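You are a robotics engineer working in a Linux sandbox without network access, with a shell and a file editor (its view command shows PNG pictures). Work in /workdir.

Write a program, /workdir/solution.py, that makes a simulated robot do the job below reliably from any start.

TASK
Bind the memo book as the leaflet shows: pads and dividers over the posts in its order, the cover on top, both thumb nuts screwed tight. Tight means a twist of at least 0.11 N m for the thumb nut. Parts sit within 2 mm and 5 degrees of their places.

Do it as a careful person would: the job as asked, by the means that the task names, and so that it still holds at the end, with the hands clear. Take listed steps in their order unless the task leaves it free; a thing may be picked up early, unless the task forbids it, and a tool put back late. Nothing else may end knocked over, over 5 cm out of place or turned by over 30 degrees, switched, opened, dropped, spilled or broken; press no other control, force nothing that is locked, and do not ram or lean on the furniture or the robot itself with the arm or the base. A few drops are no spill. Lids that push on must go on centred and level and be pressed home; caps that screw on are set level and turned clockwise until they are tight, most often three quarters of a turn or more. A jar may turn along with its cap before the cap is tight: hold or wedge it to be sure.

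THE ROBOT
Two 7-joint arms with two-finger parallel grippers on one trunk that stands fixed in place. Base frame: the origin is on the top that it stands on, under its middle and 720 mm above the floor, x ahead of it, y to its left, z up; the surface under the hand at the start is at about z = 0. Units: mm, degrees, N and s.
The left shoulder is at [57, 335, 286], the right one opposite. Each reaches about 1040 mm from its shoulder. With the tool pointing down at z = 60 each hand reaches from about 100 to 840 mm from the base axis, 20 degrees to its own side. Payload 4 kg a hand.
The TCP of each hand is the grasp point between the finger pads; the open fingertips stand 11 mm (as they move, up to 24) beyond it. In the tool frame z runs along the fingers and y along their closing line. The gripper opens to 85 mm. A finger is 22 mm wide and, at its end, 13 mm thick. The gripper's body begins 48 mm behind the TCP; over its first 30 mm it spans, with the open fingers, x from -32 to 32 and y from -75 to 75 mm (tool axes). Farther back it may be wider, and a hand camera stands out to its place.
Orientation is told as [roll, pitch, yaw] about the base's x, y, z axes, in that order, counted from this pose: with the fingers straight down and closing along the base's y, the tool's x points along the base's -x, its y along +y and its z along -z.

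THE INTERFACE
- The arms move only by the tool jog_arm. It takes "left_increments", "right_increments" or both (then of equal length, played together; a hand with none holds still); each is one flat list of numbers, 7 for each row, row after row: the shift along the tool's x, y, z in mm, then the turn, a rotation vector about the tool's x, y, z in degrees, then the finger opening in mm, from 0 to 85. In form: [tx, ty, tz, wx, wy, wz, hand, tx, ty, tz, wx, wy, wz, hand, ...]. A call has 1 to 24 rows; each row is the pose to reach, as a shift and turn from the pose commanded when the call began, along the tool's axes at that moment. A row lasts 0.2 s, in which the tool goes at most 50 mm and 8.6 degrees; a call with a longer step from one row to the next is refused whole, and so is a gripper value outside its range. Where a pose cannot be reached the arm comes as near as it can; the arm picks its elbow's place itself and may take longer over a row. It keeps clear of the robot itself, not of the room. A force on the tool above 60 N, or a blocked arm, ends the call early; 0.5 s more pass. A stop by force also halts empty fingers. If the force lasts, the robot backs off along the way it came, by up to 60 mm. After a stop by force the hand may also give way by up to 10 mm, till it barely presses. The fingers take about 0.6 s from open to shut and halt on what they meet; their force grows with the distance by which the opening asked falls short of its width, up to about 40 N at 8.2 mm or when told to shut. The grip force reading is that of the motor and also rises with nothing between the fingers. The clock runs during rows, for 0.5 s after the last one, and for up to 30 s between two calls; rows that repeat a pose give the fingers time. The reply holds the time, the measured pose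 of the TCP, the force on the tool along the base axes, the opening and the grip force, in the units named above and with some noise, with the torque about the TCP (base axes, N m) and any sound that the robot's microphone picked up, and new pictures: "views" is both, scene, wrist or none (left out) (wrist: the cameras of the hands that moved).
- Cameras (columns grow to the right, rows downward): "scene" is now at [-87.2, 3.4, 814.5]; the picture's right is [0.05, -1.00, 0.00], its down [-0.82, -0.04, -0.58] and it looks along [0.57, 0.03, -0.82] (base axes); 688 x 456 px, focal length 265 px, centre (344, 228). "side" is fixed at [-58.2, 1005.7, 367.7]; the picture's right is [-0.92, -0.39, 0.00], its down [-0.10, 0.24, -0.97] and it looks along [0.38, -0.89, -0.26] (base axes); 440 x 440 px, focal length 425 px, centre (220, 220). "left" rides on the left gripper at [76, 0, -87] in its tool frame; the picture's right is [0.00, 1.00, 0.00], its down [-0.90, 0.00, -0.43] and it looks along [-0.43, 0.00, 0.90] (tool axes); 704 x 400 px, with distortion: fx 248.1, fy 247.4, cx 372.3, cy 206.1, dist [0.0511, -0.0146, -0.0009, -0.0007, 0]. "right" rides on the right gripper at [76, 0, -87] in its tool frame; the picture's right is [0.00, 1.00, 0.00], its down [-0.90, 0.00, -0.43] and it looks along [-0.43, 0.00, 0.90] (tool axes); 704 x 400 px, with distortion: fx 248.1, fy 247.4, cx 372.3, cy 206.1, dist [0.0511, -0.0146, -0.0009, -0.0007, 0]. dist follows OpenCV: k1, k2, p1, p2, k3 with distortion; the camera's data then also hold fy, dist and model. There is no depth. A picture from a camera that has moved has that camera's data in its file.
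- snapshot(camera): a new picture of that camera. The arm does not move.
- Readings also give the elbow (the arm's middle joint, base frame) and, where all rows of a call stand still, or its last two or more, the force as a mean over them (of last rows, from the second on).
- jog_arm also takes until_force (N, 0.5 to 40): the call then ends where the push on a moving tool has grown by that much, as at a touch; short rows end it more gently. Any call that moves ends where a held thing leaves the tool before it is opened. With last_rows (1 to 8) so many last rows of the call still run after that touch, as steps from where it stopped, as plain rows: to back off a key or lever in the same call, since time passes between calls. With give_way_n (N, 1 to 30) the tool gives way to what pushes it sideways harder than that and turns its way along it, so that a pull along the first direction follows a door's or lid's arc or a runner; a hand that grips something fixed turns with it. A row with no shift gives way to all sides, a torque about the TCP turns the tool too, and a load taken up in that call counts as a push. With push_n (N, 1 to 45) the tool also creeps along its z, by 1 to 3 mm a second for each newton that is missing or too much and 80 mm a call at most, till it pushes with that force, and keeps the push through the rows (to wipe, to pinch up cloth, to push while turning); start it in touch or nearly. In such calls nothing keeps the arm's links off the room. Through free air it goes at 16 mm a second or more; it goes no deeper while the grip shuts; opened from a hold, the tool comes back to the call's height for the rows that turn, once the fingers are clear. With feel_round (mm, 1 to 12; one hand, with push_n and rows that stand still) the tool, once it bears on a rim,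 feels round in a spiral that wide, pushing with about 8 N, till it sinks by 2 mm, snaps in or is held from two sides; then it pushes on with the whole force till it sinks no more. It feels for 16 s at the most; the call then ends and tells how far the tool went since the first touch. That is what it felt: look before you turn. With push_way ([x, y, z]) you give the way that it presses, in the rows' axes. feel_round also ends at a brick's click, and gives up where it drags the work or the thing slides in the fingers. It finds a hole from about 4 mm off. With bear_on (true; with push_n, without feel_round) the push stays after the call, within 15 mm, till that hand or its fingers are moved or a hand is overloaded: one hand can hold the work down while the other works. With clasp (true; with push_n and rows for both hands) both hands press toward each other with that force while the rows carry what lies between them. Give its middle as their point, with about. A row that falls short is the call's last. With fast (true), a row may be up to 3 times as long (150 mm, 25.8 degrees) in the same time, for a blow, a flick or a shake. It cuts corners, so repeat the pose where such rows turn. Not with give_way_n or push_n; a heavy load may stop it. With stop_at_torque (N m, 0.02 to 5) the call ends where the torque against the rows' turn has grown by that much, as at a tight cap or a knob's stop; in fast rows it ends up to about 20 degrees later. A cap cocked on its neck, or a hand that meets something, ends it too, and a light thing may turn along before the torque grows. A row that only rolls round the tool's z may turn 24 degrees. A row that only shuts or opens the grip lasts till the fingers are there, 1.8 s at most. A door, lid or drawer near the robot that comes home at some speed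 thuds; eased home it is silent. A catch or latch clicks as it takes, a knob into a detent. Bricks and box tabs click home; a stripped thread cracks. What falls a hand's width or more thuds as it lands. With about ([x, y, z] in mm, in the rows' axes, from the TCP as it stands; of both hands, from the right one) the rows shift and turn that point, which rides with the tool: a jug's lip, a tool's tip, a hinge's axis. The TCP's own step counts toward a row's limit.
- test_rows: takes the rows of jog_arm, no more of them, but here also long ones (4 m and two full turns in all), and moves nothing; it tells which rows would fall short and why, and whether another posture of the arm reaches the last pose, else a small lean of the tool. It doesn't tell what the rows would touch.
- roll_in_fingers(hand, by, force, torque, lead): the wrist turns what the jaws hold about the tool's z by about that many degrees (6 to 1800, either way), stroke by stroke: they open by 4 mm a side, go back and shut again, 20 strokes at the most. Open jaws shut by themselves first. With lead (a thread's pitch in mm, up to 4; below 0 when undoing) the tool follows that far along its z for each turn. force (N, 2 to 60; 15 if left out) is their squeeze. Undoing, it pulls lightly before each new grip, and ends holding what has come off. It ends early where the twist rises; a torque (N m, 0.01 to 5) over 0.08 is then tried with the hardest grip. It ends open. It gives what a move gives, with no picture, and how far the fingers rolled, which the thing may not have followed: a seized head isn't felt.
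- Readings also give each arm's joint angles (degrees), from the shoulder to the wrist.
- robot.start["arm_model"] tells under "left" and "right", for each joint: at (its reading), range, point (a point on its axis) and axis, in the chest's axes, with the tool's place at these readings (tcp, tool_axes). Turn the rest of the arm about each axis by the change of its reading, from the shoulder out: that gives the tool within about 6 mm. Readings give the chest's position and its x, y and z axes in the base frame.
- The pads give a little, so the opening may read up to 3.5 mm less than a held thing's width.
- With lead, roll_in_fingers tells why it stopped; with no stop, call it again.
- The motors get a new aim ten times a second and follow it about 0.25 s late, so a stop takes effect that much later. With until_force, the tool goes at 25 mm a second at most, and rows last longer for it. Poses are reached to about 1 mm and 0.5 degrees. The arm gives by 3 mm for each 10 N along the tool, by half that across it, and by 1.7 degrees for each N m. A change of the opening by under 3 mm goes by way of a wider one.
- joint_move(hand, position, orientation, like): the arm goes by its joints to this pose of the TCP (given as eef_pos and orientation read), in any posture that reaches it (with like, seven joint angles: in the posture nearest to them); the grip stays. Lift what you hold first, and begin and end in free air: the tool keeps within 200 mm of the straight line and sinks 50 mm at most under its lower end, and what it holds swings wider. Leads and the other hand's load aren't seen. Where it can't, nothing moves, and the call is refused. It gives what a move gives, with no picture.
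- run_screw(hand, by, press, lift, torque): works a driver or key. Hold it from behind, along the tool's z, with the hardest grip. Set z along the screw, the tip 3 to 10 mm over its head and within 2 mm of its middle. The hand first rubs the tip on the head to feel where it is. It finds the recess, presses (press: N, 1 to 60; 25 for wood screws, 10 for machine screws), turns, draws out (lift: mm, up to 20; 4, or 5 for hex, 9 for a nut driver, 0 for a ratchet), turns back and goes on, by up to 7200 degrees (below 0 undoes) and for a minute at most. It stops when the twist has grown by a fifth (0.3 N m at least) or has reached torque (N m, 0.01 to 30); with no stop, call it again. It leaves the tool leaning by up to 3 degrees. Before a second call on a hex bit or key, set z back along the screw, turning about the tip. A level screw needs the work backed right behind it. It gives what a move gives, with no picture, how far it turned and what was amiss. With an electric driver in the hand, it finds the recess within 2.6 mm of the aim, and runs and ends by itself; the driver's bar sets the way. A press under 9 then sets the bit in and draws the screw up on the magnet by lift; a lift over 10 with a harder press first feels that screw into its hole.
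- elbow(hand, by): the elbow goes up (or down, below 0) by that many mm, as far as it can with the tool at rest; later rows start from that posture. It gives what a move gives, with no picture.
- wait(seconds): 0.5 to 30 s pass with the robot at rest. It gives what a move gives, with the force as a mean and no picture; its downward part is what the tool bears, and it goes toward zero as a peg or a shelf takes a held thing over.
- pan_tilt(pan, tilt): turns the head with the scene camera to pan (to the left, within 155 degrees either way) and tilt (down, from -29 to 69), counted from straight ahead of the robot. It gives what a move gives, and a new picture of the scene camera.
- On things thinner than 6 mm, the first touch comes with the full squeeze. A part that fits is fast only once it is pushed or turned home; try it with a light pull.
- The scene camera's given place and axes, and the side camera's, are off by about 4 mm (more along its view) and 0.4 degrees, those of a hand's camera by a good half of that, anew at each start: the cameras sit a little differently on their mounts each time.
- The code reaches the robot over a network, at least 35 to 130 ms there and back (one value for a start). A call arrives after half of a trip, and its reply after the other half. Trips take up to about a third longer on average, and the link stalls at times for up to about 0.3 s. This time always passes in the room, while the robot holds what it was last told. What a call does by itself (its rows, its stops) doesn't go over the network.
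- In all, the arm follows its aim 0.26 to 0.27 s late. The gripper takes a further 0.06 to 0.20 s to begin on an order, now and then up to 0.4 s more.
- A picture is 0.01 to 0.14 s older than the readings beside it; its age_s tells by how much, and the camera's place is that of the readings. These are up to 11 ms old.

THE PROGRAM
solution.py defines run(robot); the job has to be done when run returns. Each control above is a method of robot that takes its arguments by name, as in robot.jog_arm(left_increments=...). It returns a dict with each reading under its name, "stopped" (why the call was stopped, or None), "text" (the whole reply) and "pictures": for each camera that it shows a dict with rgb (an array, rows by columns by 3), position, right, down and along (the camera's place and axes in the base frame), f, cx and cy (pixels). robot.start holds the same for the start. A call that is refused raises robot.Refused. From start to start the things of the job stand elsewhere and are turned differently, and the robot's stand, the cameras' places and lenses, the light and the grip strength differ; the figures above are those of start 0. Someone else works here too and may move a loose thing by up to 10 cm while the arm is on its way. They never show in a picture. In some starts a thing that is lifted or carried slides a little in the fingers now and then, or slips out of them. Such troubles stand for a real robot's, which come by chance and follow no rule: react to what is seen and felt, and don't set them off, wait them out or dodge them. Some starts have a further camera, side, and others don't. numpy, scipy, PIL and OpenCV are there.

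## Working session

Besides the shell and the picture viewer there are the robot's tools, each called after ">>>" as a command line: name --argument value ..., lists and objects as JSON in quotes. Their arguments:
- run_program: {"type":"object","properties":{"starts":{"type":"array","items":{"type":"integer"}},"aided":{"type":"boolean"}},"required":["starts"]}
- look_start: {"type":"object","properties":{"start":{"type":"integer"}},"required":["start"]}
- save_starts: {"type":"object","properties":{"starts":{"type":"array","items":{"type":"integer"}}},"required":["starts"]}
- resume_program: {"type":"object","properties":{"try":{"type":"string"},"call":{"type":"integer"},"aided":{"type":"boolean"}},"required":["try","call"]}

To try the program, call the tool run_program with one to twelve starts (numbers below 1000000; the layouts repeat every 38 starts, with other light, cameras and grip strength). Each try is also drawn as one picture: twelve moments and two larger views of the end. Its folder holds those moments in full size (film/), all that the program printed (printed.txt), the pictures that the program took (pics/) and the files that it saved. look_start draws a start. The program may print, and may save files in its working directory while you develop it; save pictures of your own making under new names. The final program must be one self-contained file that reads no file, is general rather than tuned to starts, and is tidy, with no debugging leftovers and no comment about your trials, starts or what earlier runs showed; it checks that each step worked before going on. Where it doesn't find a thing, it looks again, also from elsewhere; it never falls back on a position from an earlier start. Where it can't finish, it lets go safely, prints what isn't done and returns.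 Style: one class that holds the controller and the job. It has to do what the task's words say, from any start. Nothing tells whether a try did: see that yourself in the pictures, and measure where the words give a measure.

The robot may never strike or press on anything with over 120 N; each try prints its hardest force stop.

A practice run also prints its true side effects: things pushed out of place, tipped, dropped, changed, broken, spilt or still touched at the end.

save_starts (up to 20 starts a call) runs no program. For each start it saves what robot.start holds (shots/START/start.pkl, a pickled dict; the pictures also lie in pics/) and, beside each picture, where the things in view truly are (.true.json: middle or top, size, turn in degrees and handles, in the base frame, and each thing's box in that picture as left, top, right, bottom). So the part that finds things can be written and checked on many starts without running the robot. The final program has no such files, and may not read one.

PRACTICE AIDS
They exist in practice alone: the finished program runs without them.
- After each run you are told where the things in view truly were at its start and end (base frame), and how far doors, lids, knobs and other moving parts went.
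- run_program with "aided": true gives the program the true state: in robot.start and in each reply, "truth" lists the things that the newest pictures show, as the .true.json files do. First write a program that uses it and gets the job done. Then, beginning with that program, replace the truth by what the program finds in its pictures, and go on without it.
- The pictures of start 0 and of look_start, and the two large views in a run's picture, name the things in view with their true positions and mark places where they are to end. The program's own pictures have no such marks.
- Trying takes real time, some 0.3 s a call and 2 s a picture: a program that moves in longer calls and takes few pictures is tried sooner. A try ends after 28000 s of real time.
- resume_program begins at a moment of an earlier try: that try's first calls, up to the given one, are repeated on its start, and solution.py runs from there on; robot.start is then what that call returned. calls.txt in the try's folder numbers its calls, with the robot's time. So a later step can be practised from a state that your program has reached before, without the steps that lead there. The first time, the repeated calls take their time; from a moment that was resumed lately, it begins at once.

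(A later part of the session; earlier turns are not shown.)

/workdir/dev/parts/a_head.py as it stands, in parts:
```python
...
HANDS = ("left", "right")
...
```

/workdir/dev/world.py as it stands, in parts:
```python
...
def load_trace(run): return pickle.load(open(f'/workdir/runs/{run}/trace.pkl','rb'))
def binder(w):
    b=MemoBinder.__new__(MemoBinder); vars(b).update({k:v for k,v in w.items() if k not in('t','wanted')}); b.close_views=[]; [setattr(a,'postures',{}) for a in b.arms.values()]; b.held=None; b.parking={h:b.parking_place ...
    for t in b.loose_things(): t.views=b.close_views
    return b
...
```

```bash
cd /workdir; for r in runs/025_*; do echo == $r; grep -E "^ *[0-9.]+ +(!|END|search|sweep|shove|set_down|disagree|=(pick|thread|start_nut|lies_bound|still_held|still_there|reach_down|tighten|holds_tight|travel|look_at|park).*-> (False|\[\]|0items))" $r/log.txt | grep -v "rose to the torque" | cut -c1-170; done
```

```text
== runs/025_start198
  18.3  =travel left <225.5,-140.4,105.9 y-90 t0> -> False <226.3,-109.5,107.5 y90 t0> F[ 0.2 -0.4  0. ] w85.2 q[ 79.  35.  15.  99. -11.  48.  31.]
  49.9  =travel right <510.6,-59.7,406.2 y0 t0> -> False <532.8,-119.1,340.7 y-0 t0> F[0.  0.3 0.7] w85.4 q[175. -36. 125.  63.  29.  93. 137.]
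  51.2  =travel right <518.0,-32.6,406.2 y-30 t0> -> False <532.8,-119.3,340.3 y-0 t0> F[-0.2 -0.6  0.1] w85.4 q[175. -36. 125.  63.  29.  93. 137.]
  52.3  =travel right <537.4,-106.9,406.2 y60 t0> -> False <532.8,-119.3,340.4 y-0 t0> F[ 0.6 -0.3 -0.2] w85.4 q[175. -36. 125.  63.  29.  93. 137.]
  53.6  =travel right <538.0,-12.9,406.2 y-60 t0> -> False <532.8,-119.3,340.4 y-0 t0> F[-0.9 -0.1 -0.5] w85.4 q[175. -36. 125.  63.  29.  93. 137.]
 120.0  sweep all_found
 397.9   shove green(113.4,124.6,17.8 y-114 t29.5) s0.95 push[r<151.8,189.6,32.6 y-114 t25> c3.7 by[-14. -32.   0.] to(101.1,97.3,14.0 y-114 t9.9)]
 474.7   set_down
 563.1   =travel left <284.4,-418.7,105.0 y61 t30> -> False <188.7,-365.5,104.8 y61 t30> F[-0.1  0.7  0. ] w84.9 q[ 58.  55. -24.  70.  -5.  38.  54.]
 563.1   =look_at left [ 204.9 -443.3   19. ] 200 (55, -55) 90.8 -> [] 
 723.4   shove cover(492.1,174.5,12.3 y-138 t19.8) s0.88 push[l<548.8,225.1,25.0 y-138 t0> c4.1 by[-26. -23.   0.] to(469.9,154.4,12.6 y-136 t16.3)]
1367.6  END bound 8 tight 2 real 3178 cpu 324 pics 92 mem 292
== runs/025_start204
  98.5  sweep all_found
 343.6   set_down
 508.7   set_down
 508.7    =travel right <269.2,59.8,79.8 y77 t1> 84.9 arr -> False <298.3,-642.4,109.5 y77 t0> F[-1.   0.7 -0.4] w55.8 q[103. -30. 151. 114.  21.  42. -68.]
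 680.8   =travel right <117.2,-633.5,116.2 y-49 t0> -> False <189.7,-698.5,260.6 y-131 t0> F[0.  0.8 0.1] w66.9 q[ 91. -14. 161. 100.   5.  67. 118.]
 680.8   =travel right <96.6,-614.1,116.2 y-19 t0> -> False <189.7,-698.5,260.6 y-131 t0> F[0.  0.8 0.1] w66.9 q[ 91. -14. 161. 100.   5.  67. 118.]
 680.8   =travel right <134.0,-652.5,110.5 y-49 t15> -> False <189.7,-698.5,260.6 y-131 t0> F[0.  0.8 0.1] w66.9 q[ 91. -14. 161. 100.   5.  67. 118.]
 680.8   =travel right <90.7,-715.6,116.2 y11 t0> -> False <189.7,-698.5,260.6 y-131 t0> F[0.  0.8 0.1] w66.9 q[ 91. -14. 161. 100.   5.  67. 118.]
 680.8   =travel right <120.7,-622.3,110.5 y-19 t15> -> False <189.7,-698.5,260.6 y-131 t0> F[0.  0.8 0.1] w66.9 q[ 91. -14. 161. 100.   5.  67. 118.]
 680.8   =travel right <116.7,-607.9,172.9 y-49 t0> -> False <189.7,-698.5,260.6 y-131 t0> F[0.  0.8 0.1] w66.9 q[ 91. -14. 161. 100.   5.  67. 118.]
 680.8   =look_at right [  70.9 -662.3   16.9] 200 (55, -55) -48.7 -> [] 
 680.8   =look_at left [  70.9 -662.3   16.9] 200 (55, -55) -48.7 -> [] 
 680.8   =travel right <114.7,-698.5,116.2 y41 t0> -> False <189.7,-698.5,260.6 y-131 t0> F[0.  0.8 0.1] w66.9 q[ 91. -14. 161. 100.   5.  67. 118.]
 680.8   =travel right <127.0,-671.8,116.2 y71 t0> -> False <189.7,-698.5,260.6 y-131 t0> F[0.  0.8 0.1] w66.9 q[ 91. -14. 161. 100.   5.  67. 118.]
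 680.8   =travel right <90.7,-715.6,116.2 y11 t0> -> False <189.7,-698.5,260.6 y-131 t0> F[0.  0.8 0.1] w66.9 q[ 91. -14. 161. 100.   5.  67. 118.]
 680.8   =travel right <124.2,-642.4,116.2 y101 t0> -> False <189.7,-698.5,260.6 y-131 t0> F[0.  0.8 0.1] w66.9 q[ 91. -14. 161. 100.   5.  67. 118.]
 680.8   =travel right <96.6,-614.1,116.2 y-19 t0> -> False <189.7,-698.5,260.6 y-131 t0> F[0.  0.8 0.1] w66.9 q[ 91. -14. 161. 100.   5.  67. 118.]
 680.8   =travel right <91.3,-719.1,114.1 y41 t18> -> False <189.7,-698.5,260.6 y-131 t0> F[0.  0.8 0.1] w66.9 q[ 91. -14. 161. 100.   5.  67. 118.]
 680.8   =look_at right [  70.9 -662.3   16.9] 200 (55, -55) 41.3 -> [] 
 680.8   =look_at left [  70.9 -662.3   16.9] 200 (55, -55) 41.3 -> [] 
 680.8   =travel right <107.1,-618.4,116.2 y131 t0> -> False <189.7,-698.5,260.6 y-131 t0> F[0.  0.8 0.1] w66.9 q[ 91. -14. 161. 100.   5.  67. 118.]
 680.8   =travel right <80.4,-606.2,116.2 y161 t0> -> False <189.7,-698.5,260.6 y-131 t0> F[0.  0.8 0.1] w66.9 q[ 91. -14. 161. 100.   5.  67. 118.]
 680.8   =travel right <124.2,-642.4,116.2 y101 t0> -> False <189.7,-698.5,260.6 y-131 t0> F[0.  0.8 0.1] w66.9 q[ 91. -14. 161. 100.   5.  67. 118.]
 721.8   set_down
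 721.8    =travel right <202.2,17.9,85.5 y-169 t11> 98.0 arr -> False <62.1,-660.0,105.6 y131 t21> F[-0.4  0.2 -0.7] w56.3 q[ 42. -34. 140. 119.   4.  43.  50.]
 721.8    =travel right <328.0,67.2,84.5 y101 t9> 97.0 arr -> False <62.1,-660.0,105.6 y131 t21> F[-0.4  0.2 -0.7] w56.3 q[ 42. -34. 140. 119.   4.  43.  50.]
 721.8    =travel right <302.8,82.2,84.5 y161 t9> 97.0 arr -> False <62.1,-660.0,105.6 y131 t21> F[-0.4  0.2 -0.7] w56.3 q[ 42. -34. 140. 119.   4.  43.  50.]
 812.0   set_down
1074.2   =travel left <207.9,-330.8,107.7 y-150 t0> -> False <280.9,-332.9,139.7 y-120 t0> F[0.4 0.4 0.7] w85.2 q[  74.   66.   11.   26.  -10.   89. -129.]
1079.7    =travel left <190.3,-278.6,101.1 y-120 t0> -> False <151.8,-231.9,105.2 y-120 t18> F[0.4 0.4 0.6] w85.2 q[  73.   39.   -2.   93.  -21.   36. -118.]
1079.7    =travel left <190.3,-278.6,101.1 y165 t0> -> False <151.8,-231.9,105.2 y-120 t18> F[0.4 0.4 0.6] w85.2 q[  73.   39.   -2.   93.  -21.   36. -118.]
1109.0   set_down
1155.1   =pick -> False 
1701.0  END bound 8 tight 2 real 3585 cpu 524 pics 111 mem 292
== runs/025_start219
  12.2  =travel right <230.0,193.8,106.0 y90 t0> -> False <359.8,193.5,105.5 y90 t0> F[-0.4  0.1 -0.4] w85.0 q[  85.   60.   58.   68.  -49.   77. -121.]
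 100.5  sweep all_found
 267.7   set_down
 329.0    set_down
 340.5   =thread -> False 
 516.8   set_down
 516.8    =travel right <189.6,59.7,81.8 y-31 t0> 101.5 arr -> False <376.9,-234.1,110.6 y-31 t14> F[0.7 0.3 0. ] w56.2 q[  48.   37.   64.  122.  -50.   63. -165.]
 516.8    =travel right <149.6,59.7,81.7 y-31 t0> 101.5 arr -> False <376.9,-234.1,110.6 y-31 t14> F[0.7 0.3 0. ] w56.2 q[  48.   37.   64.  122.  -50.   63. -165.]
 516.8    =travel right <149.6,79.7,81.7 y-31 t0> 101.4 arr -> False <376.9,-234.1,110.6 y-31 t14> F[0.7 0.3 0. ] w56.2 q[  48.   37.   64.  122.  -50.   63. -165.]
1384.9  END bound 8 tight 2 real 3016 cpu 295 pics 103 mem 309
== runs/025_start220
  93.9  sweep all_found
 225.9   set_down
 531.7   set_down
 531.7    =travel left <368.6,-193.9,81.6 y143 t10> 99.5 arr -> False <207.0,-327.5,107.5 y143 t2> F[ 0.3  0.3 -1.4] w56.2 q[ 77.  63.  -1.  38.   1.  80. -41.]
 531.7    =travel left <373.1,-202.6,81.6 y173 t10> 99.4 arr -> False <207.0,-327.5,107.5 y143 t2> F[ 0.3  0.3 -1.4] w56.2 q[ 77.  63.  -1.  38.   1.  80. -41.]
 531.7    =travel left <393.2,-202.6,81.6 y173 t10> 99.5 arr -> False <207.0,-327.5,107.5 y143 t2> F[ 0.3  0.3 -1.4] w56.2 q[ 77.  63.  -1.  38.   1.  80. -41.]
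 531.7    =travel left <413.1,-182.7,81.6 y173 t10> 99.4 arr -> False <207.0,-327.5,107.5 y143 t2> F[ 0.3  0.3 -1.4] w56.2 q[ 77.  63.  -1.  38.   1.  80. -41.]
 674.6   shove cover(469.4,325.1,13.0 y63 t21.8) s0.89 push[l<429.1,267.0,37.8 y-117 t35> c4.4 by[27. 53.  0.] to(494.4,374.1,11.9 y63 t10.1)]
1324.5  END bound 8 tight 2 real 3115 cpu 296 pics 99 mem 292
== runs/025_start223
  99.4  sweep all_found
 242.0   =travel right <193.2,226.8,187.6 y113 t0> -> False <64.2,178.3,191.7 y113 t1> F[0.2 0.  0.9] w85.4 q[ 56.  49. -66.  83.  45.  77. 168.]
 305.8    =reach_down left <438.5,225.6,36.4 y12 t13> 69.0 -> False <437.2,225.4,40.3 y12 t14> F[-0.2  0.7  0.4] w69.3
 308.5   =pick -> False 
 454.9   =travel left <285.1,-382.0,110.4 y58 t15> -> False <192.7,-325.6,112.7 y58 t15> F[-0.6  0.2 -0.8] w85.3 q[ 76.  52.   6.  64. -19.  56.  59.]
 636.9    =reach_down right <162.5,254.6,20.9 y-139 t10> 69.5 -> False <167.0,259.2,68.4 y-139 t10> F[0.1 0.6 0. ] w70.1
 639.7   =pick -> False 
 652.7   shove green(181.5,270.9,6.7 y42 t6.1) s0.92 push[r<131.9,213.8,26.7 y-138 t25> c5.2 by[45. 40.  0.] to(222.7,307.4,4.0 y42 t0.0)]
 700.6   =look_at right [222.7 307.4   4. ] 200 (55, -55) -138.5 -> [] 
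 716.7   =travel left <203.6,362.0,102.1 y-138 t18> -> False <276.1,280.4,102.7 y-139 t18> F[ 0.2  0.3 -0.7] w84.9 q[ 25.  23.  36. 134. -31.  48.  -6.]
 939.2   set_down
1527.1  END bound 8 tight 2 real 3396 cpu 397 pics 118 mem 584
== runs/025_start224
  12.1  =travel right <227.2,188.9,105.7 y90 t0> -> False <356.6,189.9,105.6 y90 t0> F[0.6 0.8 0.4] w85.2 q[  85.   59.   56.   69.  -47.   75. -121.]
  89.3  sweep all_found
 155.7    ! jog_arm stopped in row 8 (left hand): the held thing left the tool; the commanded pose is now the measured one  
 155.7    =travel left <290.7,167.7,97.5 y-91 t3> 96.0 arr -> False <321.1,503.7,104.4 y155 t8> F[ 0.  -0.6 -0.5] w48.1 q[-17.  26.  27. 122. -21.  45.  84.]
 155.7    =still_held -> False <321.1,503.7,104.4 y155 t8> F[ 0.  -0.6 -0.5] w48.1
 155.7   =thread -> False 
 155.7   search pink
 262.2   set_down
 430.5   =travel right <358.5,-115.1,128.2 y7 t0> -> False <343.2,-5.8,128.7 y7 t0> F[0.5 0.  0.1] w85.2 q[  9.  49. -68. 103.  50.  65.  92.]
 460.7   set_down
 578.9    ! jog_arm stopped in row 6 (right hand): the held thing left the tool; the commanded pose is now the measured one  
 686.0    ! jog_arm stopped in row 1 (right hand): the held thing left the tool; the commanded pose is now the measured one  
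 686.0    =still_held -> False <305.2,-159.0,53.5 y-173 t0> F[0.4 0.4 0. ] w46.6
 686.0   =pick -> False 
 686.0   search blue
1338.3  END bound 8 tight 2 real 3150 cpu 271 pics 105 mem 291
== runs/025_start225
  92.8  sweep all_found
 215.4   set_down
 345.6    ! jog_arm stopped in row 5 (left hand): the held thing left the tool; the commanded pose is now the measured one  
 345.6    =travel left <290.3,-19.5,99.4 y90 t2> 87.5 arr -> False <251.2,-194.9,107.5 y117 t1> F[ 1.7  1.3 -0.7] w47.2 q[ 63.  45. -12.  78.   8.  58. -12.]
 345.6    =still_held -> False <251.2,-194.9,107.5 y117 t1> F[ 1.7  1.3 -0.7] w47.2
 345.6   =thread -> False 
 345.6   search yellow
 520.7    ! jog_arm stopped in row 3 (right hand): the held thing left the tool; the commanded pose is now the measured one  
 520.7    =still_held -> False <209.7,140.5,72.0 y167 t0> F[0.  1.  1.9] w50.4
 520.7   =pick -> False 
 520.7   search green
 590.1   =travel left <294.8,-315.9,112.6 y57 t15> -> False <204.0,-256.3,111.3 y57 t15> F[ 0.4 -0.4  0.6] w85.2 q[ 53.  49. -32.  79.  17.  48.  39.]
 690.1    ! jog_arm stopped in row 5 (right hand): the held thing left the tool; the commanded pose is now the measured one  
 690.1    =travel right <289.9,-19.1,98.3 y-90 t0> 100.1 arr -> False <420.6,-380.9,111.1 y-158 t12> F[ 0.5 -0.3 -1.1] w47.1 q[ -6.  31.   0. 107.   3.  54.  26.]
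 690.1    =still_held -> False <420.6,-380.9,111.1 y-158 t12> F[ 0.5 -0.3 -1.1] w47.1
 690.1   =thread -> False 
 690.1   search blue
1067.5   set_down
1111.8   set_down
1430.8  END bound 8 tight 2 real 3197 cpu 304 pics 115 mem 292
== runs/025_start227
  12.3  =travel right <232.7,201.5,105.8 y90 t0> -> False <364.2,201.4,106.3 y90 t0> F[0.2 0.5 0.3] w85.0 q[  84.   61.   58.   65.  -50.   78. -122.]
  96.7  sweep all_found
 528.1   set_down
 637.8    =reach_down left <182.2,-4.7,21.2 y118 t0> 69.0 -> False <182.5,-5.1,22.7 y118 t1> F[-0.2  0.2  0.4] w69.3
 640.6   =pick -> False 
 743.1    =travel left <290.1,157.7,98.6 y-91 t8> 96.4 arr -> False <90.1,529.1,106.9 y150 t20> F[ 0.3  0.5 -0.5] w58.1 q[ -37.   69.  103.  133.  -48.   93. -159.]
 743.1    set_down
 743.1     =travel left <230.7,51.1,81.8 y150 t8> 96.3 arr -> False <90.1,529.1,106.9 y150 t20> F[ 0.3  0.5 -0.5] w58.1 q[ -37.   69.  103.  133.  -48.   93. -159.]
 743.1     =travel left <178.7,39.2,81.7 y120 t8> 96.4 arr -> False <90.1,529.1,106.9 y150 t20> F[ 0.3  0.5 -0.5] w58.1 q[ -37.   69.  103.  133.  -48.   93. -159.]
 743.1     =travel left <180.9,59.4,81.8 y60 t8> 96.3 arr -> False <90.1,529.1,106.9 y150 t20> F[ 0.3  0.5 -0.5] w58.1 q[ -37.   69.  103.  133.  -48.   93. -159.]
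 743.1     =travel left <200.8,39.4,81.8 y60 t8> 96.4 arr -> False <90.1,529.1,106.9 y150 t20> F[ 0.3  0.5 -0.5] w58.1 q[ -37.   69.  103.  133.  -48.   93. -159.]
 743.1     =travel left <190.8,-31.0,81.7 y-150 t8> 96.4 arr -> False <90.1,529.1,106.9 y150 t20> F[ 0.3  0.5 -0.5] w58.1 q[ -37.   69.  103.  133.  -48.   93. -159.]
 743.1     =travel left <209.2,49.3,81.8 y-30 t8> 96.3 arr -> False <90.1,529.1,106.9 y150 t20> F[ 0.3  0.5 -0.5] w58.1 q[ -37.   69.  103.  133.  -48.   93. -159.]
 757.5   =thread -> False 
 786.1    =travel left <289.8,144.6,96.1 y-90 t10> 95.0 arr -> False <79.8,533.7,104.3 y150 t20> F[-0.7  0.6  0.2] w57.8 q[ -39.   68.  101.  132.  -48.   92. -159.]
 786.1    set_down
 786.1     =travel left <189.6,124.9,81.0 y-90 t10> 95.0 arr -> False <79.8,533.7,104.3 y150 t20> F[-0.7  0.6  0.2] w57.8 q[ -39.   68.  101.  132.  -48.   92. -159.]
 786.1     =travel left <219.6,38.0,81.0 y150 t10> 95.0 arr -> False <79.8,533.7,104.3 y150 t20> F[-0.7  0.6  0.2] w57.8 q[ -39.   68.  101.  132.  -48.   92. -159.]
 786.1     =travel left <169.6,44.9,81.0 y-90 t10> 95.0 arr -> False <79.8,533.7,104.3 y150 t20> F[-0.7  0.6  0.2] w57.8 q[ -39.   68.  101.  132.  -48.   92. -159.]
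 786.1     =travel left <205.1,79.9,81.0 y0 t10> 95.0 arr -> False <79.8,533.7,104.3 y150 t20> F[-0.7  0.6  0.2] w57.8 q[ -39.   68.  101.  132.  -48.   92. -159.]
 786.1     =travel left <207.7,50.5,81.0 y60 t10> 95.0 arr -> False <79.8,533.7,104.3 y150 t20> F[-0.7  0.6  0.2] w57.8 q[ -39.   68.  101.  132.  -48.   92. -159.]
 786.1     =travel left <159.2,-37.2,81.0 y-150 t10> 95.0 arr -> False <79.8,533.7,104.3 y150 t20> F[-0.7  0.6  0.2] w57.8 q[ -39.   68.  101.  132.  -48.   92. -159.]
 801.3   =thread -> False 
 830.2    =travel left <290.2,152.6,98.3 y-91 t10> 95.0 arr -> False <88.5,529.6,106.6 y150 t20> F[0.7 0.  0.2] w57.9 q[ -37.   66.  101.  133.  -48.   91. -161.]
 830.2    set_down
 830.2     =travel left <226.4,53.9,81.3 y150 t10> 94.9 arr -> False <88.5,529.6,106.6 y150 t20> F[0.7 0.  0.2] w57.9 q[ -37.   66.  101.  133.  -48.   91. -161.]
 830.2     =travel left <206.4,13.9,81.4 y150 t10> 95.0 arr -> False <88.5,529.6,106.6 y150 t20> F[0.7 0.  0.2] w57.9 q[ -37.   66.  101.  133.  -48.   91. -161.]
 830.2     =travel left <316.4,43.7,81.4 y120 t10> 95.2 arr -> False <88.5,529.6,106.6 y150 t20> F[0.7 0.  0.2] w57.9 q[ -37.   66.  101.  133.  -48.   91. -161.]
 830.2     =travel left <223.6,43.7,81.4 y60 t10> 95.0 arr -> False <88.5,529.6,106.6 y150 t20> F[0.7 0.  0.2] w57.9 q[ -37.   66.  101.  133.  -48.   91. -161.]
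 830.2     =travel left <310.0,27.4,81.5 y90 t10> 95.1 arr -> False <88.5,529.6,106.6 y150 t20> F[0.7 0.  0.2] w57.9 q[ -37.   66.  101.  133.  -48.   91. -161.]
 830.2     =travel left <356.2,16.7,81.4 y-120 t10> 95.1 arr -> False <88.5,529.6,106.6 y150 t20> F[0.7 0.  0.2] w57.9 q[ -37.   66.  101.  133.  -48.   91. -161.]
 842.7   =thread -> False 
 871.4    =travel left <290.6,144.7,95.9 y-90 t9> 93.4 arr -> False <82.3,533.5,101.1 y149 t18> F[0.6 0.6 0. ] w58.0 q[ -38.   64.   99.  134.  -49.   88. -160.]
 871.4    set_down
 871.4     =travel left <131.7,110.1,80.8 y-121 t9> 93.4 arr -> False <82.3,533.5,101.1 y149 t18> F[0.6 0.6 0. ] w58.0 q[ -38.   64.   99.  134.  -49.   88. -160.]
 871.4     =travel left <159.1,43.3,80.8 y-151 t9> 93.4 arr -> False <82.3,533.5,101.1 y149 t18> F[0.6 0.6 0. ] w58.0 q[ -38.   64.   99.  134.  -49.   88. -160.]
 871.4     =travel left <274.7,20.9,80.8 y179 t9> 93.4 arr -> False <82.3,533.5,101.1 y149 t18> F[0.6 0.6 0. ] w58.0 q[ -38.   64.   99.  134.  -49.   88. -160.]
 871.4     =travel left <200.7,77.1,80.8 y29 t9> 93.4 arr -> False <82.3,533.5,101.1 y149 t18> F[0.6 0.6 0. ] w58.0 q[ -38.   64.   99.  134.  -49.   88. -160.]
 871.4     =travel left <228.1,50.3,80.8 y59 t9> 93.4 arr -> False <82.3,533.5,101.1 y149 t18> F[0.6 0.6 0. ] w58.0 q[ -38.   64.   99.  134.  -49.   88. -160.]
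 871.4     =travel left <390.6,75.4,80.8 y89 t9> 93.4 arr -> False <82.3,533.5,101.1 y149 t18> F[0.6 0.6 0. ] w58.0 q[ -38.   64.   99.  134.  -49.   88. -160.]
 886.1   =thread -> False 
 913.1    =travel left <290.5,148.4,96.2 y-90 t9> 93.5 arr -> False <87.5,531.3,102.2 y149 t19> F[ 0.7 -0.6 -1.1] w58.4 q[ -38.   63.   98.  134.  -49.   87. -161.]
 913.1    set_down
 913.1     =travel left <188.9,148.8,80.7 y-91 t9> 93.5 arr -> False <87.5,531.3,102.2 y149 t19> F[ 0.7 -0.6 -1.1] w58.4 q[ -38.   63.   98.  134.  -49.   87. -161.]
 913.1     =travel left <423.2,636.7,80.7 y149 t9> 93.5 arr -> False <87.5,531.3,102.2 y149 t19> F[ 0.7 -0.6 -1.1] w58.4 q[ -38.   63.   98.  134.  -49.   87. -161.]
 913.1     =travel left <178.5,1.1,80.7 y179 t9> 93.5 arr -> False <87.5,531.3,102.2 y149 t19> F[ 0.7 -0.6 -1.1] w58.4 q[ -38.   63.   98.  134.  -49.   87. -161.]
 913.1     =travel left <178.5,-18.8,80.7 y179 t9> 93.5 arr -> False <87.5,531.3,102.2 y149 t19> F[ 0.7 -0.6 -1.1] w58.4 q[ -38.   63.   98.  134.  -49.   87. -161.]
 913.1     =travel left <322.2,5.3,80.7 y-151 t9> 93.5 arr -> False <87.5,531.3,102.2 y149 t19> F[ 0.7 -0.6 -1.1] w58.4 q[ -38.   63.   98.  134.  -49.   87. -161.]
 913.1     =travel left <217.6,35.0,80.7 y29 t9> 93.5 arr -> False <87.5,531.3,102.2 y149 t19> F[ 0.7 -0.6 -1.1] w58.4 q[ -38.   63.   98.  134.  -49.   87. -161.]
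 925.4   =thread -> False 
 952.6    =travel left <290.1,149.0,98.5 y-90 t9> 95.3 arr -> False <88.1,531.1,107.6 y149 t20> F[ 0.1 -0.8  0.1] w57.9 q[ -36.   62.   97.  132.  -47.   86. -164.]
 952.6    set_down
 952.6     =travel left <134.0,113.8,81.6 y-121 t9> 95.2 arr -> False <88.1,531.1,107.6 y149 t20> F[ 0.1 -0.8  0.1] w57.9 q[ -36.   62.   97.  132.  -47.   86. -164.]
 952.6     =travel left <149.4,89.5,81.7 y-91 t9> 95.2 arr -> False <88.1,531.1,107.6 y149 t20> F[ 0.1 -0.8  0.1] w57.9 q[ -36.   62.   97.  132.  -47.   86. -164.]
 952.6     =travel left <176.8,95.1,81.6 y29 t9> 95.2 arr -> False <88.1,531.1,107.6 y149 t20> F[ 0.1 -0.8  0.1] w57.9 q[ -36.   62.   97.  132.  -47.   86. -164.]
 952.6     =travel left <196.7,75.0,81.7 y29 t9> 95.4 arr -> False <88.1,531.1,107.6 y149 t20> F[ 0.1 -0.8  0.1] w57.9 q[ -36.   62.   97.  132.  -47.   86. -164.]
 952.6     =travel left <315.0,27.0,81.7 y119 t9> 95.3 arr -> False <88.1,531.1,107.6 y149 t20> F[ 0.1 -0.8  0.1] w57.9 q[ -36.   62.   97.  132.  -47.   86. -164.]
 952.6     =travel left <365.7,66.5,81.6 y59 t9> 95.4 arr -> False <88.1,531.1,107.6 y149 t20> F[ 0.1 -0.8  0.1] w57.9 q[ -36.   62.   97.  132.  -47.   86. -164.]
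 965.1   =thread -> False 
 993.0    =travel left <290.8,148.8,96.1 y-91 t10> 93.2 arr -> False <89.5,528.0,103.1 y148 t18> F[ 0.3 -0.4 -0.5] w58.2 q[ -37.   59.   96.  135.  -48.   83. -163.]
 993.0    set_down
 993.0     =travel left <169.4,129.2,80.8 y-92 t10> 93.2 arr -> False <89.5,528.0,103.1 y148 t18> F[ 0.3 -0.4 -0.5] w58.2 q[ -37.   59.   96.  135.  -48.   83. -163.]
 993.0     =travel left <149.4,69.2,80.8 y-92 t10> 93.2 arr -> False <89.5,528.0,103.1 y148 t18> F[ 0.3 -0.4 -0.5] w58.2 q[ -37.   59.   96.  135.  -48.   83. -163.]
 993.0     =travel left <343.3,36.1,80.8 y148 t10> 93.2 arr -> False <89.5,528.0,103.1 y148 t18> F[ 0.3 -0.4 -0.5] w58.2 q[ -37.   59.   96.  135.  -48.   83. -163.]
 993.0     =travel left <318.9,20.7,80.8 y178 t10> 93.2 arr -> False <89.5,528.0,103.1 y148 t18> F[ 0.3 -0.4 -0.5] w58.2 q[ -37.   59.   96.  135.  -48.   83. -163.]
 993.0     =travel left <214.0,-6.4,80.8 y-122 t10> 93.2 arr -> False <89.5,528.0,103.1 y148 t18> F[ 0.3 -0.4 -0.5] w58.2 q[ -37.   59.   96.  135.  -48.   83. -163.]
 993.0     =travel left <174.0,-26.4,80.8 y-122 t10> 93.2 arr -> False <89.5,528.0,103.1 y148 t18> F[ 0.3 -0.4 -0.5] w58.2 q[ -37.   59.   96.  135.  -48.   83. -163.]
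1005.2   =thread -> False 
1034.5    =travel left <291.4,192.4,97.8 y-92 t21> 96.9 arr -> False <125.6,506.0,109.9 y150 t27> F[ 0.4 -0.3  0.3] w58.2 q[ -40.   57.   90.  135.  -46.   88. -164.]
1034.5    set_down
1034.5     =travel left <169.8,172.8,81.9 y-90 t21> 96.7 arr -> False <125.6,506.0,109.9 y150 t27> F[ 0.4 -0.3  0.3] w58.2 q[ -40.   57.   90.  135.  -46.   88. -164.]
1034.5     =travel left <260.7,-5.9,82.0 y150 t21> 96.4 arr -> False <125.6,506.0,109.9 y150 t27> F[ 0.4 -0.3  0.3] w58.2 q[ -40.   57.   90.  135.  -46.   88. -164.]
1034.5     =travel left <282.5,0.3,82.0 y180 t21> 96.8 arr -> False <125.6,506.0,109.9 y150 t27> F[ 0.4 -0.3  0.3] w58.2 q[ -40.   57.   90.  135.  -46.   88. -164.]
1034.5     =travel left <220.8,6.6,81.9 y-150 t21> 96.8 arr -> False <125.6,506.0,109.9 y150 t27> F[ 0.4 -0.3  0.3] w58.2 q[ -40.   57.   90.  135.  -46.   88. -164.]
1034.5     =travel left <159.0,33.8,81.9 y30 t21> 97.0 arr -> False <125.6,506.0,109.9 y150 t27> F[ 0.4 -0.3  0.3] w58.2 q[ -40.   57.   90.  135.  -46.   88. -164.]
1034.5     =travel left <319.1,33.8,81.9 y30 t21> 96.7 arr -> False <125.6,506.0,109.9 y150 t27> F[ 0.4 -0.3  0.3] w58.2 q[ -40.   57.   90.  135.  -46.   88. -164.]
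1047.4   =thread -> False 
1079.0    =travel left <290.7,196.2,99.0 y-91 t20> 99.5 arr -> False <131.7,504.5,110.7 y152 t28> F[ 0.4 -0.5 -0.9] w58.1 q[ -38.   62.   94.  134.  -46.   93. -165.]
1079.0    set_down
1079.0     =travel left <169.4,176.6,82.5 y-88 t20> 99.6 arr -> False <131.7,504.5,110.7 y152 t28> F[ 0.4 -0.5 -0.9] w58.1 q[ -38.   62.   94.  134.  -46.   93. -165.]
1079.0     =travel left <153.5,119.7,82.7 y2 t20> 99.8 arr -> False <131.7,504.5,110.7 y152 t28> F[ 0.4 -0.5 -0.9] w58.1 q[ -38.   62.   94.  134.  -46.   93. -165.]
1079.0     =travel left <226.3,0.6,82.7 y-178 t20> 99.8 arr -> False <131.7,504.5,110.7 y152 t28> F[ 0.4 -0.5 -0.9] w58.1 q[ -38.   62.   94.  134.  -46.   93. -165.]
1079.0     =travel left <202.1,5.8,82.6 y62 t20> 99.7 arr -> False <131.7,504.5,110.7 y152 t28> F[ 0.4 -0.5 -0.9] w58.1 q[ -38.   62.   94.  134.  -46.   93. -165.]
1079.0     =travel left <370.4,3.8,82.4 y92 t20> 99.7 arr -> False <131.7,504.5,110.7 y152 t28> F[ 0.4 -0.5 -0.9] w58.1 q[ -38.   62.   94.  134.  -46.   93. -165.]
1079.0     =travel left <283.9,-11.2,82.5 y-148 t20> 99.8 arr -> False <131.7,504.5,110.7 y152 t28> F[ 0.4 -0.5 -0.9] w58.1 q[ -38.   62.   94.  134.  -46.   93. -165.]
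1091.5   =thread -> False 
1120.4    =travel left <290.4,196.9,99.0 y-91 t20> 98.5 arr -> False <133.0,507.2,109.6 y151 t28> F[-0.5 -0.4 -1. ] w57.8 q[ -37.   63.   94.  133.  -47.   94. -166.]
1120.4    set_down
1134.5   =thread -> False 
1735.6  END bound 8 tight 2 real 3648 cpu 424 pics 198 mem 352
```

```bash
cd /workdir; export OMP_NUM_THREADS=1 OPENBLAS_NUM_THREADS=1; awk '$1>=700 && $1<=760' runs/025_start227/log.txt | cut -c1-220; awk '$1>=1120 && $1<=1185' runs/025_start227/log.txt | cut -c1-200;  cat > /tmp/q.py <<'E'
exec(open('/workdir/dev/world.py').read())
views,worlds=load_trace('025_start227'); b=binder(worlds[0])
for h in HANDS: print(b.arms[h].limits.T, b.arms[h].shoulder, b.arms[h].upper_arm, b.arms[h].forearm, b.arms[h].hand_length)
E
python /tmp/q.py; ls dev; cat dev/layout.py
```

```text
 721.2   =take_in 2items [107.4 513.7  15.4] 160 -> None cover(107.8,514.4,15.0 y149 t14.2)s0.94 err[-0.2  0.4  0. ]y-0t0
 721.2   next move[cover(107.8,514.4,15.0 y149 t14.2) s0.94 book=True ['l2.1', 'l2.4'] grasp[l<88.9,531.1,31.8 y150 t20> c2.1 u23 p10 r-0 o71 b3.1]] 2.0s
 721.2   pick move[cover(107.8,514.4,15.0 y149 t14.2) s0.94 book=True ['l2.1', 'l2.4'] grasp[l<88.9,531.1,31.8 y150 t20> c2.1 u23 p10 r-0 o71 b3.1]]
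 725.9     fit cover(107.9,514.4,15.2 y149 t13.7) s0.93  err[-0.1  0.4  0.2]y-0t-0
 725.9    =still_there cover(107.9,514.4,15.1 y149 t14.0) s0.94 view -> True  err[-0.1  0.4  0.1]y-0t0
 736.6    =creep left <88.9,531.0,31.7 y150 t20> 3.5 10 -> True <89.4,530.9,32.0 y150 t20> F[-0.2  0.4 -0.7] w71.2
 737.6    =reach_down left <88.9,531.0,31.7 y150 t20> 71.0 -> True <89.9,529.9,31.9 y150 t20> F[ 0.1  0.4 -0.2] w71.2
 739.3    =set_opening left 49.0 -> True <89.4,529.9,32.0 y150 t20> F[ 0.4 -0.3  0.2] w58.1
 741.7    =creep left <89.4,529.9,64.0 y150 t20> 15 0 -> True <88.4,530.7,63.4 y150 t20> F[-0.1 -0.2 -0.8] w58.1
 743.1    =still_held -> True grip[19.  -0.3 23. ] p8.2 r0.3 fit0.86 err[-0.4  0.1 -0.2]y0t0
 743.1   =pick -> True 
 743.1   thread
 743.1    =travel left <290.1,157.7,98.6 y-91 t8> 96.4 arr -> False <90.1,529.1,106.9 y150 t20> F[ 0.3  0.5 -0.5] w58.1 q[ -37.   69.  103.  133.  -48.   93. -159.]
 743.1    =still_held -> True grip[19.  -0.3 23. ] p8.3 r0.4 fit0.86 err[-0.4  0.1 -0.2]y0t0
 743.1    set_down
 743.1     =travel left <230.7,51.1,81.8 y150 t8> 96.3 arr -> False <90.1,529.1,106.9 y150 t20> F[ 0.3  0.5 -0.5] w58.1 q[ -37.   69.  103.  133.  -48.   93. -159.]
 743.1     =still_held -> True grip[19.  -0.3 23. ] p8.2 r0.3 fit0.86 err[-0.3  0.1 -0.1]y0t0
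 743.1     =travel left <178.7,39.2,81.7 y120 t8> 96.4 arr -> False <90.1,529.1,106.9 y150 t20> F[ 0.3  0.5 -0.5] w58.1 q[ -37.   69.  103.  133.  -48.   93. -159.]
 743.1     =still_held -> True grip[19.  -0.3 23. ] p8.3 r0.5 fit0.86 err[-0.3  0.1 -0.1]y0t0
 743.1     =travel left <180.9,59.4,81.8 y60 t8> 96.3 arr -> False <90.1,529.1,106.9 y150 t20> F[ 0.3  0.5 -0.5] w58.1 q[ -37.   69.  103.  133.  -48.   93. -159.]
 743.1     =still_held -> True grip[19.  -0.3 23. ] p8.3 r0.4 fit0.86 err[-0.3  0.1 -0.2]y0t0
 743.1     =travel left <200.8,39.4,81.8 y60 t8> 96.4 arr -> False <90.1,529.1,106.9 y150 t20> F[ 0.3  0.5 -0.5] w58.1 q[ -37.   69.  103.  133.  -48.   93. -159.]
 743.1     =still_held -> True grip[19.  -0.3 23. ] p8.2 r0.3 fit0.86 err[-0.4  0.1 -0.2]y0t0
 743.1     =travel left <190.8,-31.0,81.7 y-150 t8> 96.4 arr -> False <90.1,529.1,106.9 y150 t20> F[ 0.3  0.5 -0.5] w58.1 q[ -37.   69.  103.  133.  -48.   93. -159.]
 743.1     =still_held -> True grip[19.  -0.3 23. ] p8.3 r0.4 fit0.86 err[-0.3  0.1 -0.1]y0t0
 743.1     =travel left <209.2,49.3,81.8 y-30 t8> 96.3 arr -> False <90.1,529.1,106.9 y150 t20> F[ 0.3  0.5 -0.5] w58.1 q[ -37.   69.  103.  133.  -48.   93. -159.]
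 743.1     =still_held -> True grip[19.  -0.3 23. ] p8.3 r0.3 fit0.86 err[-0.3  0.1 -0.2]y0t0
 754.8     =creep left <90.1,529.1,28.4 y150 t20> 3 11 -> False <89.7,528.4,32.0 y150 t20> F[-0.1 -0.3  1.8] w58.1
 756.2     =set_opening left 69.1 -> True <89.7,528.4,31.9 y150 t20> F[ 0.4 -0.3  0.1] w70.0
 757.5   =thread -> False 
 757.5   next move[cover(108.3,512.4,1.5 y150 t0.0) s0.94 book=True ['l5.6', 'l6.0'] grasp[l<81.3,527.9,21.1 y150 t20> c5.6 u31 p20 r0 o71 b3.2]] 1.8s
1120.4    =still_held -> True grip[-23.1   0.1  13.3] p20.2 r0.6 fit0.84 err[-0.9 -0.2 -0.4]y0t1
1120.4   =pick -> True 
1120.4   thread
1120.4    =travel left <290.4,196.9,99.0 y-91 t20> 98.5 arr -> False <133.0,507.2,109.6 y151 t28> F[-0.5 -0.4 -1. ] w57.8 q[ -37.   63.   94.  133.  -47.   94. -166.]
1120.4    =still_held -> True grip[-23.1   0.1  13.3] p20.0 r0.6 fit0.84 err[-0.9 -0.2 -0.4]y0t1
1120.4    set_down
1127.0     =still_held -> True grip[-22.8   0.   13.1] p20.3 r-0.4 fit0.85 err[0.9 0.4 0.1]y0t-2
1132.0     =creep left <355.4,310.5,19.1 y32 t20> 3 11 -> False <355.0,311.9,22.2 y32 t20> F[-0.1  1.3  0.3] w57.8
1133.1     =set_opening left 68.8 -> True <355.0,311.8,22.2 y32 t20> F[0.1 0.  0.8] w69.1
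1134.5   =thread -> False 
1134.5   next move[cover(369.4,320.8,1.5 y32 t0.0) s0.92 book=True ['l1.3', 'l1.8', 'r2.7', 'r3.3'] grasp[l<372.2,322.6,20.1 y32 t10> c1.3 u3 p10 r0 o71 b3.0]] 2.1s
1140.5   =take_in 2items [369.4 320.8   1.5] 160 -> None cover(369.0,320.6,1.8 y32 t0.6)s0.95 err[-0.  -0.4 -0.2]y0t1 nut(450.0,274.9,7.6 y-0 t0.0)s0.89 err[ 0.  -0.1 -0.4]y0t0 nut(317.5,373.3,7.4 y-0
1140.5   next move[cover(369.0,320.6,1.8 y32 t0.6) s0.95 book=True ['l1.3', 'l1.8', 'r2.8', 'r3.3'] grasp[l<371.7,322.3,20.1 y32 t10> c1.3 u3 p10 r0 o71 b3.0]] 2.0s
1140.5   pick move[cover(369.0,320.6,1.8 y32 t0.6) s0.95 book=True ['l1.3', 'l1.8', 'r2.8', 'r3.3'] grasp[l<371.7,322.3,20.1 y32 t10> c1.3 u3 p10 r0 o71 b3.0]]
1145.8     fit cover(369.4,320.8,1.8 y32 t0.7) s0.91  err[ 0.4 -0.2 -0.2]y0t1
1145.8    =still_there cover(369.1,320.6,1.8 y32 t0.7) s0.95 view -> True  err[ 0.1 -0.4 -0.2]y0t1
1155.8    =creep left <371.9,322.3,20.1 y32 t10> 3.5 10 -> True <374.3,322.1,20.1 y32 t10> F[ 0.3 -0.3  0.3] w71.2
1156.7    =reach_down left <371.9,322.3,20.1 y32 t10> 71.0 -> True <370.9,321.9,20.2 y32 t10> F[-0.1 -1.   0.2] w71.2
1158.1    =set_opening left 49.0 -> True <371.7,321.9,21.3 y32 t10> F[ 0.5 -0.4  3. ] w57.9
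1160.5    =creep left <371.7,321.9,53.3 y32 t10> 15 0 -> True <370.7,322.8,51.9 y32 t10> F[-0.4 -0.6 -0.2] w57.9
1161.8    =still_held -> True grip[-0.9  0.  19.6] p10.1 r0.1 fit0.88 err[ 0.3  0.1 -0.1]y-0t0
1161.8   =pick -> True 
1161.8   thread
1166.3    =still_held -> True grip[-0.9  0.1 19.5] p10.0 r0.4 fit0.85 err[-0.2 -0.5  0. ]y-0t0
1171.8    =creep left <290.1,176.8,70.9 y-90 t10> 4.5 20 -> False <290.1,175.9,75.7 y-90 t10> F[-0.4  1.   0. ] w57.9
1173.7    =creep left <289.3,175.8,70.9 y-90 t10> 4.5 20 -> True <289.4,175.8,72.5 y-90 t10> F[0.8 0.3 0.8] w57.9
1175.0    =creep left <289.4,175.8,67.8 y-90 t10> 4.5 4 -> True <289.7,176.3,67.7 y-90 t10> F[-0.3 -0.5 -0.5] w57.9
1175.0    =slide_down 46.9 -> True bottom 46.8
1176.2    =set_opening left 68.9 -> True <289.7,176.3,67.7 y-90 t10> F[ 0.1 -0.6 -0.5] w69.2
1177.6    lies_bound left cover
1182.2      fit cover(289.7,180.4,47.9 y-90 t1.2) s0.85  err[-0.3  1.4  0.9]y-0t1
1182.2     =measure_posts view -> None (290.2,179.4,8.0 y-91 t0.0)
1182.2    =lies_bound -> True 
1182.2   =thread -> True 
1182.2  bring nut start_nut
1182.2   next move[nut(450.0,274.9,7.6 y-0 t0.0) s0.89 book=True ['l0.7', 'l0.9', 'r5.0', 'r5.3'] grasp[l<450.0,274.9,28.2 y-90 t0> c0.7 u0 p-0 r-0 o41 b11.0]] 2.0s
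[[-175. -126. -175.    2. -175. -117. -175.]
 [ 175.  126.  175.  145.  175.  117.  175.]] [ 59.768 330.024 285.9  ] 420.816123740524 314.4263347749358 309.50003231017604
[[-175. -126. -175.    2. -175. -117. -175.]
 [ 175.  126.  175.  145.  175.  117.  175.]] [  60.032 -329.976  285.9  ] 420.8045745949062 314.45171330428457 309.50003231017604
__pycache__
ba1.py
ba2.py
ba3.py
col.py
collect.py
common.py
data
data.py
diag.py
ed.py
exp
kin.py
layout.py
lib.py
mem.sh
mk.sh
mont.py
ortho.py
parts
pic.py
t1.py
t10.py
t11.py
t12.py
t13.py
t14.py
t15.py
t16.py
t17.py
t18.py
t19.py
t2.py
t20.py
t21.py
t22.py
t23.py
t24.py
t25.py
t26.py
t3.py
t30.py
t31.py
t32.py
t4.py
t5.py
t6.py
t7.py
t8.py
t9.py
trace.py
world.py
x.sh
x1.py
x2.py
x3.py
x4.py
xbase.py
exec(open('/workdir/dev/world.py').read())
import json
_W=load_trace('017_start9')[1][0]
ORDER=['pink','orange','yellow','teal','green','purple','blue','cover']
def layout(n):
    lists=[json.load(open(f))['things'] for f in sorted(glob.glob(f'/workdir/shots/{n}/pics/*.true.json'))]
    key=lambda t:(t['name'],tuple(t['centre'])); th={key(t):t for l in lists for t in l}
    # order the things by merging the lists
    import functools
    before={(key(a),key(c)) for l in lists for i,a in enumerate(l) for c in l[i+1:]}
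    things=sorted(th.values(),key=lambda t:sum((key(o),key(t)) in before for o in th.values() if o['name']==t['name']))
    of=lambda name:[t for t in things if t['name']==name]
    b=binder(pickle.loads(pickle.dumps(_W))); b.sheets={}; b.nuts=[]; b.boards=[]; b.bound=[]; b.started=[]; b.misses=[]
    bk=of('back cover')[0]['centre'] if of('back cover') else np.array(of('nut board')[0]['centre'])-[110,0,0] if of('nut board') else None
    if bk is None: bk={13:(290,-420)}.get(n)
    if bk is None: return None
    b.place_book(frame((bk[0],bk[1],8),turn(UP*-90)))
    lf=of('leaflet')[0] if of('leaflet') else dict(centre=[bk[0]+317,bk[1]],yaw=-90)
    b.leaflet=frame((*lf['centre'][:2],0),turn(UP*(lf['yaw']+90)))@frame((-117,0,0))
    for t in of('page rest'): b.boards.append(SimpleNamespace(name='rest',pose=frame((*t['centre'][:2],3),turn(UP*(t['yaw']+90)))))
    b.boards.append(SimpleNamespace(name='nut board',pose=frame((bk[0]+110,bk[1],4),turn(UP*90))))
    todo=list(zip(PADS,of('punched note pad')))+list(zip(DIVIDERS,of('tab divider')))+[('cover',t) for t in of('front cover')]
    for name,t in sorted(todo,key=lambda x:(x[0] not in DIVIDERS,x[1]['centre'][2])):
        P=frame(t['centre'],turn(UP*t['yaw']))@frame((-6.5*(name in DIVIDERS),0,0))
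        under=[s for x in b.boards for s in boxes_of(x)]+jig_boxes(b.book)
        opts=[dropped(name,P,height_map(under+[s for x in sub for s in boxes_of(x)],P[:3,3])) for sub in ([],list(b.sheets.values()),[x for x in b.sheets.values() if x.name in DIVIDERS])]
        P=min(opts,key=lambda Q:abs(Q[2,3]-t['centre'][2])+0.3*abs(tilt_of(Q[:3,2])-t['tilt']))
        b.sheets[name]=SimpleNamespace(name=name,pose=P,score=.9,views=b.close_views,off=abs(P[2,3]-t['centre'][2]))
    for t in of('thumb nut'):
        st=t['tilt']<45; b.nuts.append(SimpleNamespace(name='nut',pose=frame(t['centre'],np.eye(3) if st else turn(UP*t['yaw'])@turn([0,90,0])),standing=st,score=.9,views=b.close_views))
    return b
def play(b,verbose=False):
    notes=[]
    for name in ORDER+['nut','nut']:
        if b.wanted(name) is None: notes.append(f'no {name}'); continue
        for _ in range(5):
            m=b.next_move(b.wanted(name)); t=m.thing
            if verbose: print('   ',_s(m)[5:])
            if m.push: notes.append(f'push {t.name} c{m.push.cost:.1f}'); t.pose=m.push.result; continue
            if not m.grasps: notes.append(f'**STUCK {t.name}{_p(t.pose)}')
            elif m.grasps[0].cost>6 or not m.for_book: notes.append(f"{'' if m.for_book else 'aside '}{t.name} c{m.grasps[0].cost:.1f}")
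            if m.for_book or not m.grasps:
                if name=='nut': b.nuts=[x for x in b.nuts if x is not t]; b.started.append(len(b.started))
                else: b.sheets.pop(t.name,None); b.bound.append(name)
                break
            g=m.grasps[0]; b.sheets.pop(t.name,None); b.nuts=[x for x in b.nuts if x is not t]
            b.held=SimpleNamespace(hand=g.hand,name=t.name,width=g.width,grip=g.grip); pose0=b.pose; b.pose=lambda h:g.tool
            tool=next(b.free_places(),None); del b.pose; b.held=None
            if tool is None: notes.append('**NO PLACE'); break
            P=tool@g.grip; t.standing=True; t.pose=frame((*P[:2,3],(NUT_HEIGHT if t.name=='nut' else SHEET_SIZE[t.name][2])/2),np.eye(3) if t.name=='nut' else turn(UP*heading(P[:3,0])))
            if t.name=='nut': b.nuts.append(t)
            else: b.sheets[t.name]=t
    return notes
if __name__=='__main__' and sys.argv[0].endswith('layout.py'):
    ns=[int(a) for a in sys.argv[1:] if a!='-v']
    for n in ns or range(38):
        b=layout(n); t0=time.time()
        if b is None: print(n,'no book'); continue
        off=[f'{s.name}~{s.off:.0f}' for s in b.sheets.values() if s.off>2.5]
        print(n,b.book[:2,3],off or '',play(b,'-v' in sys.argv),f'{time.time()-t0:.0f}s',flush=True)
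```

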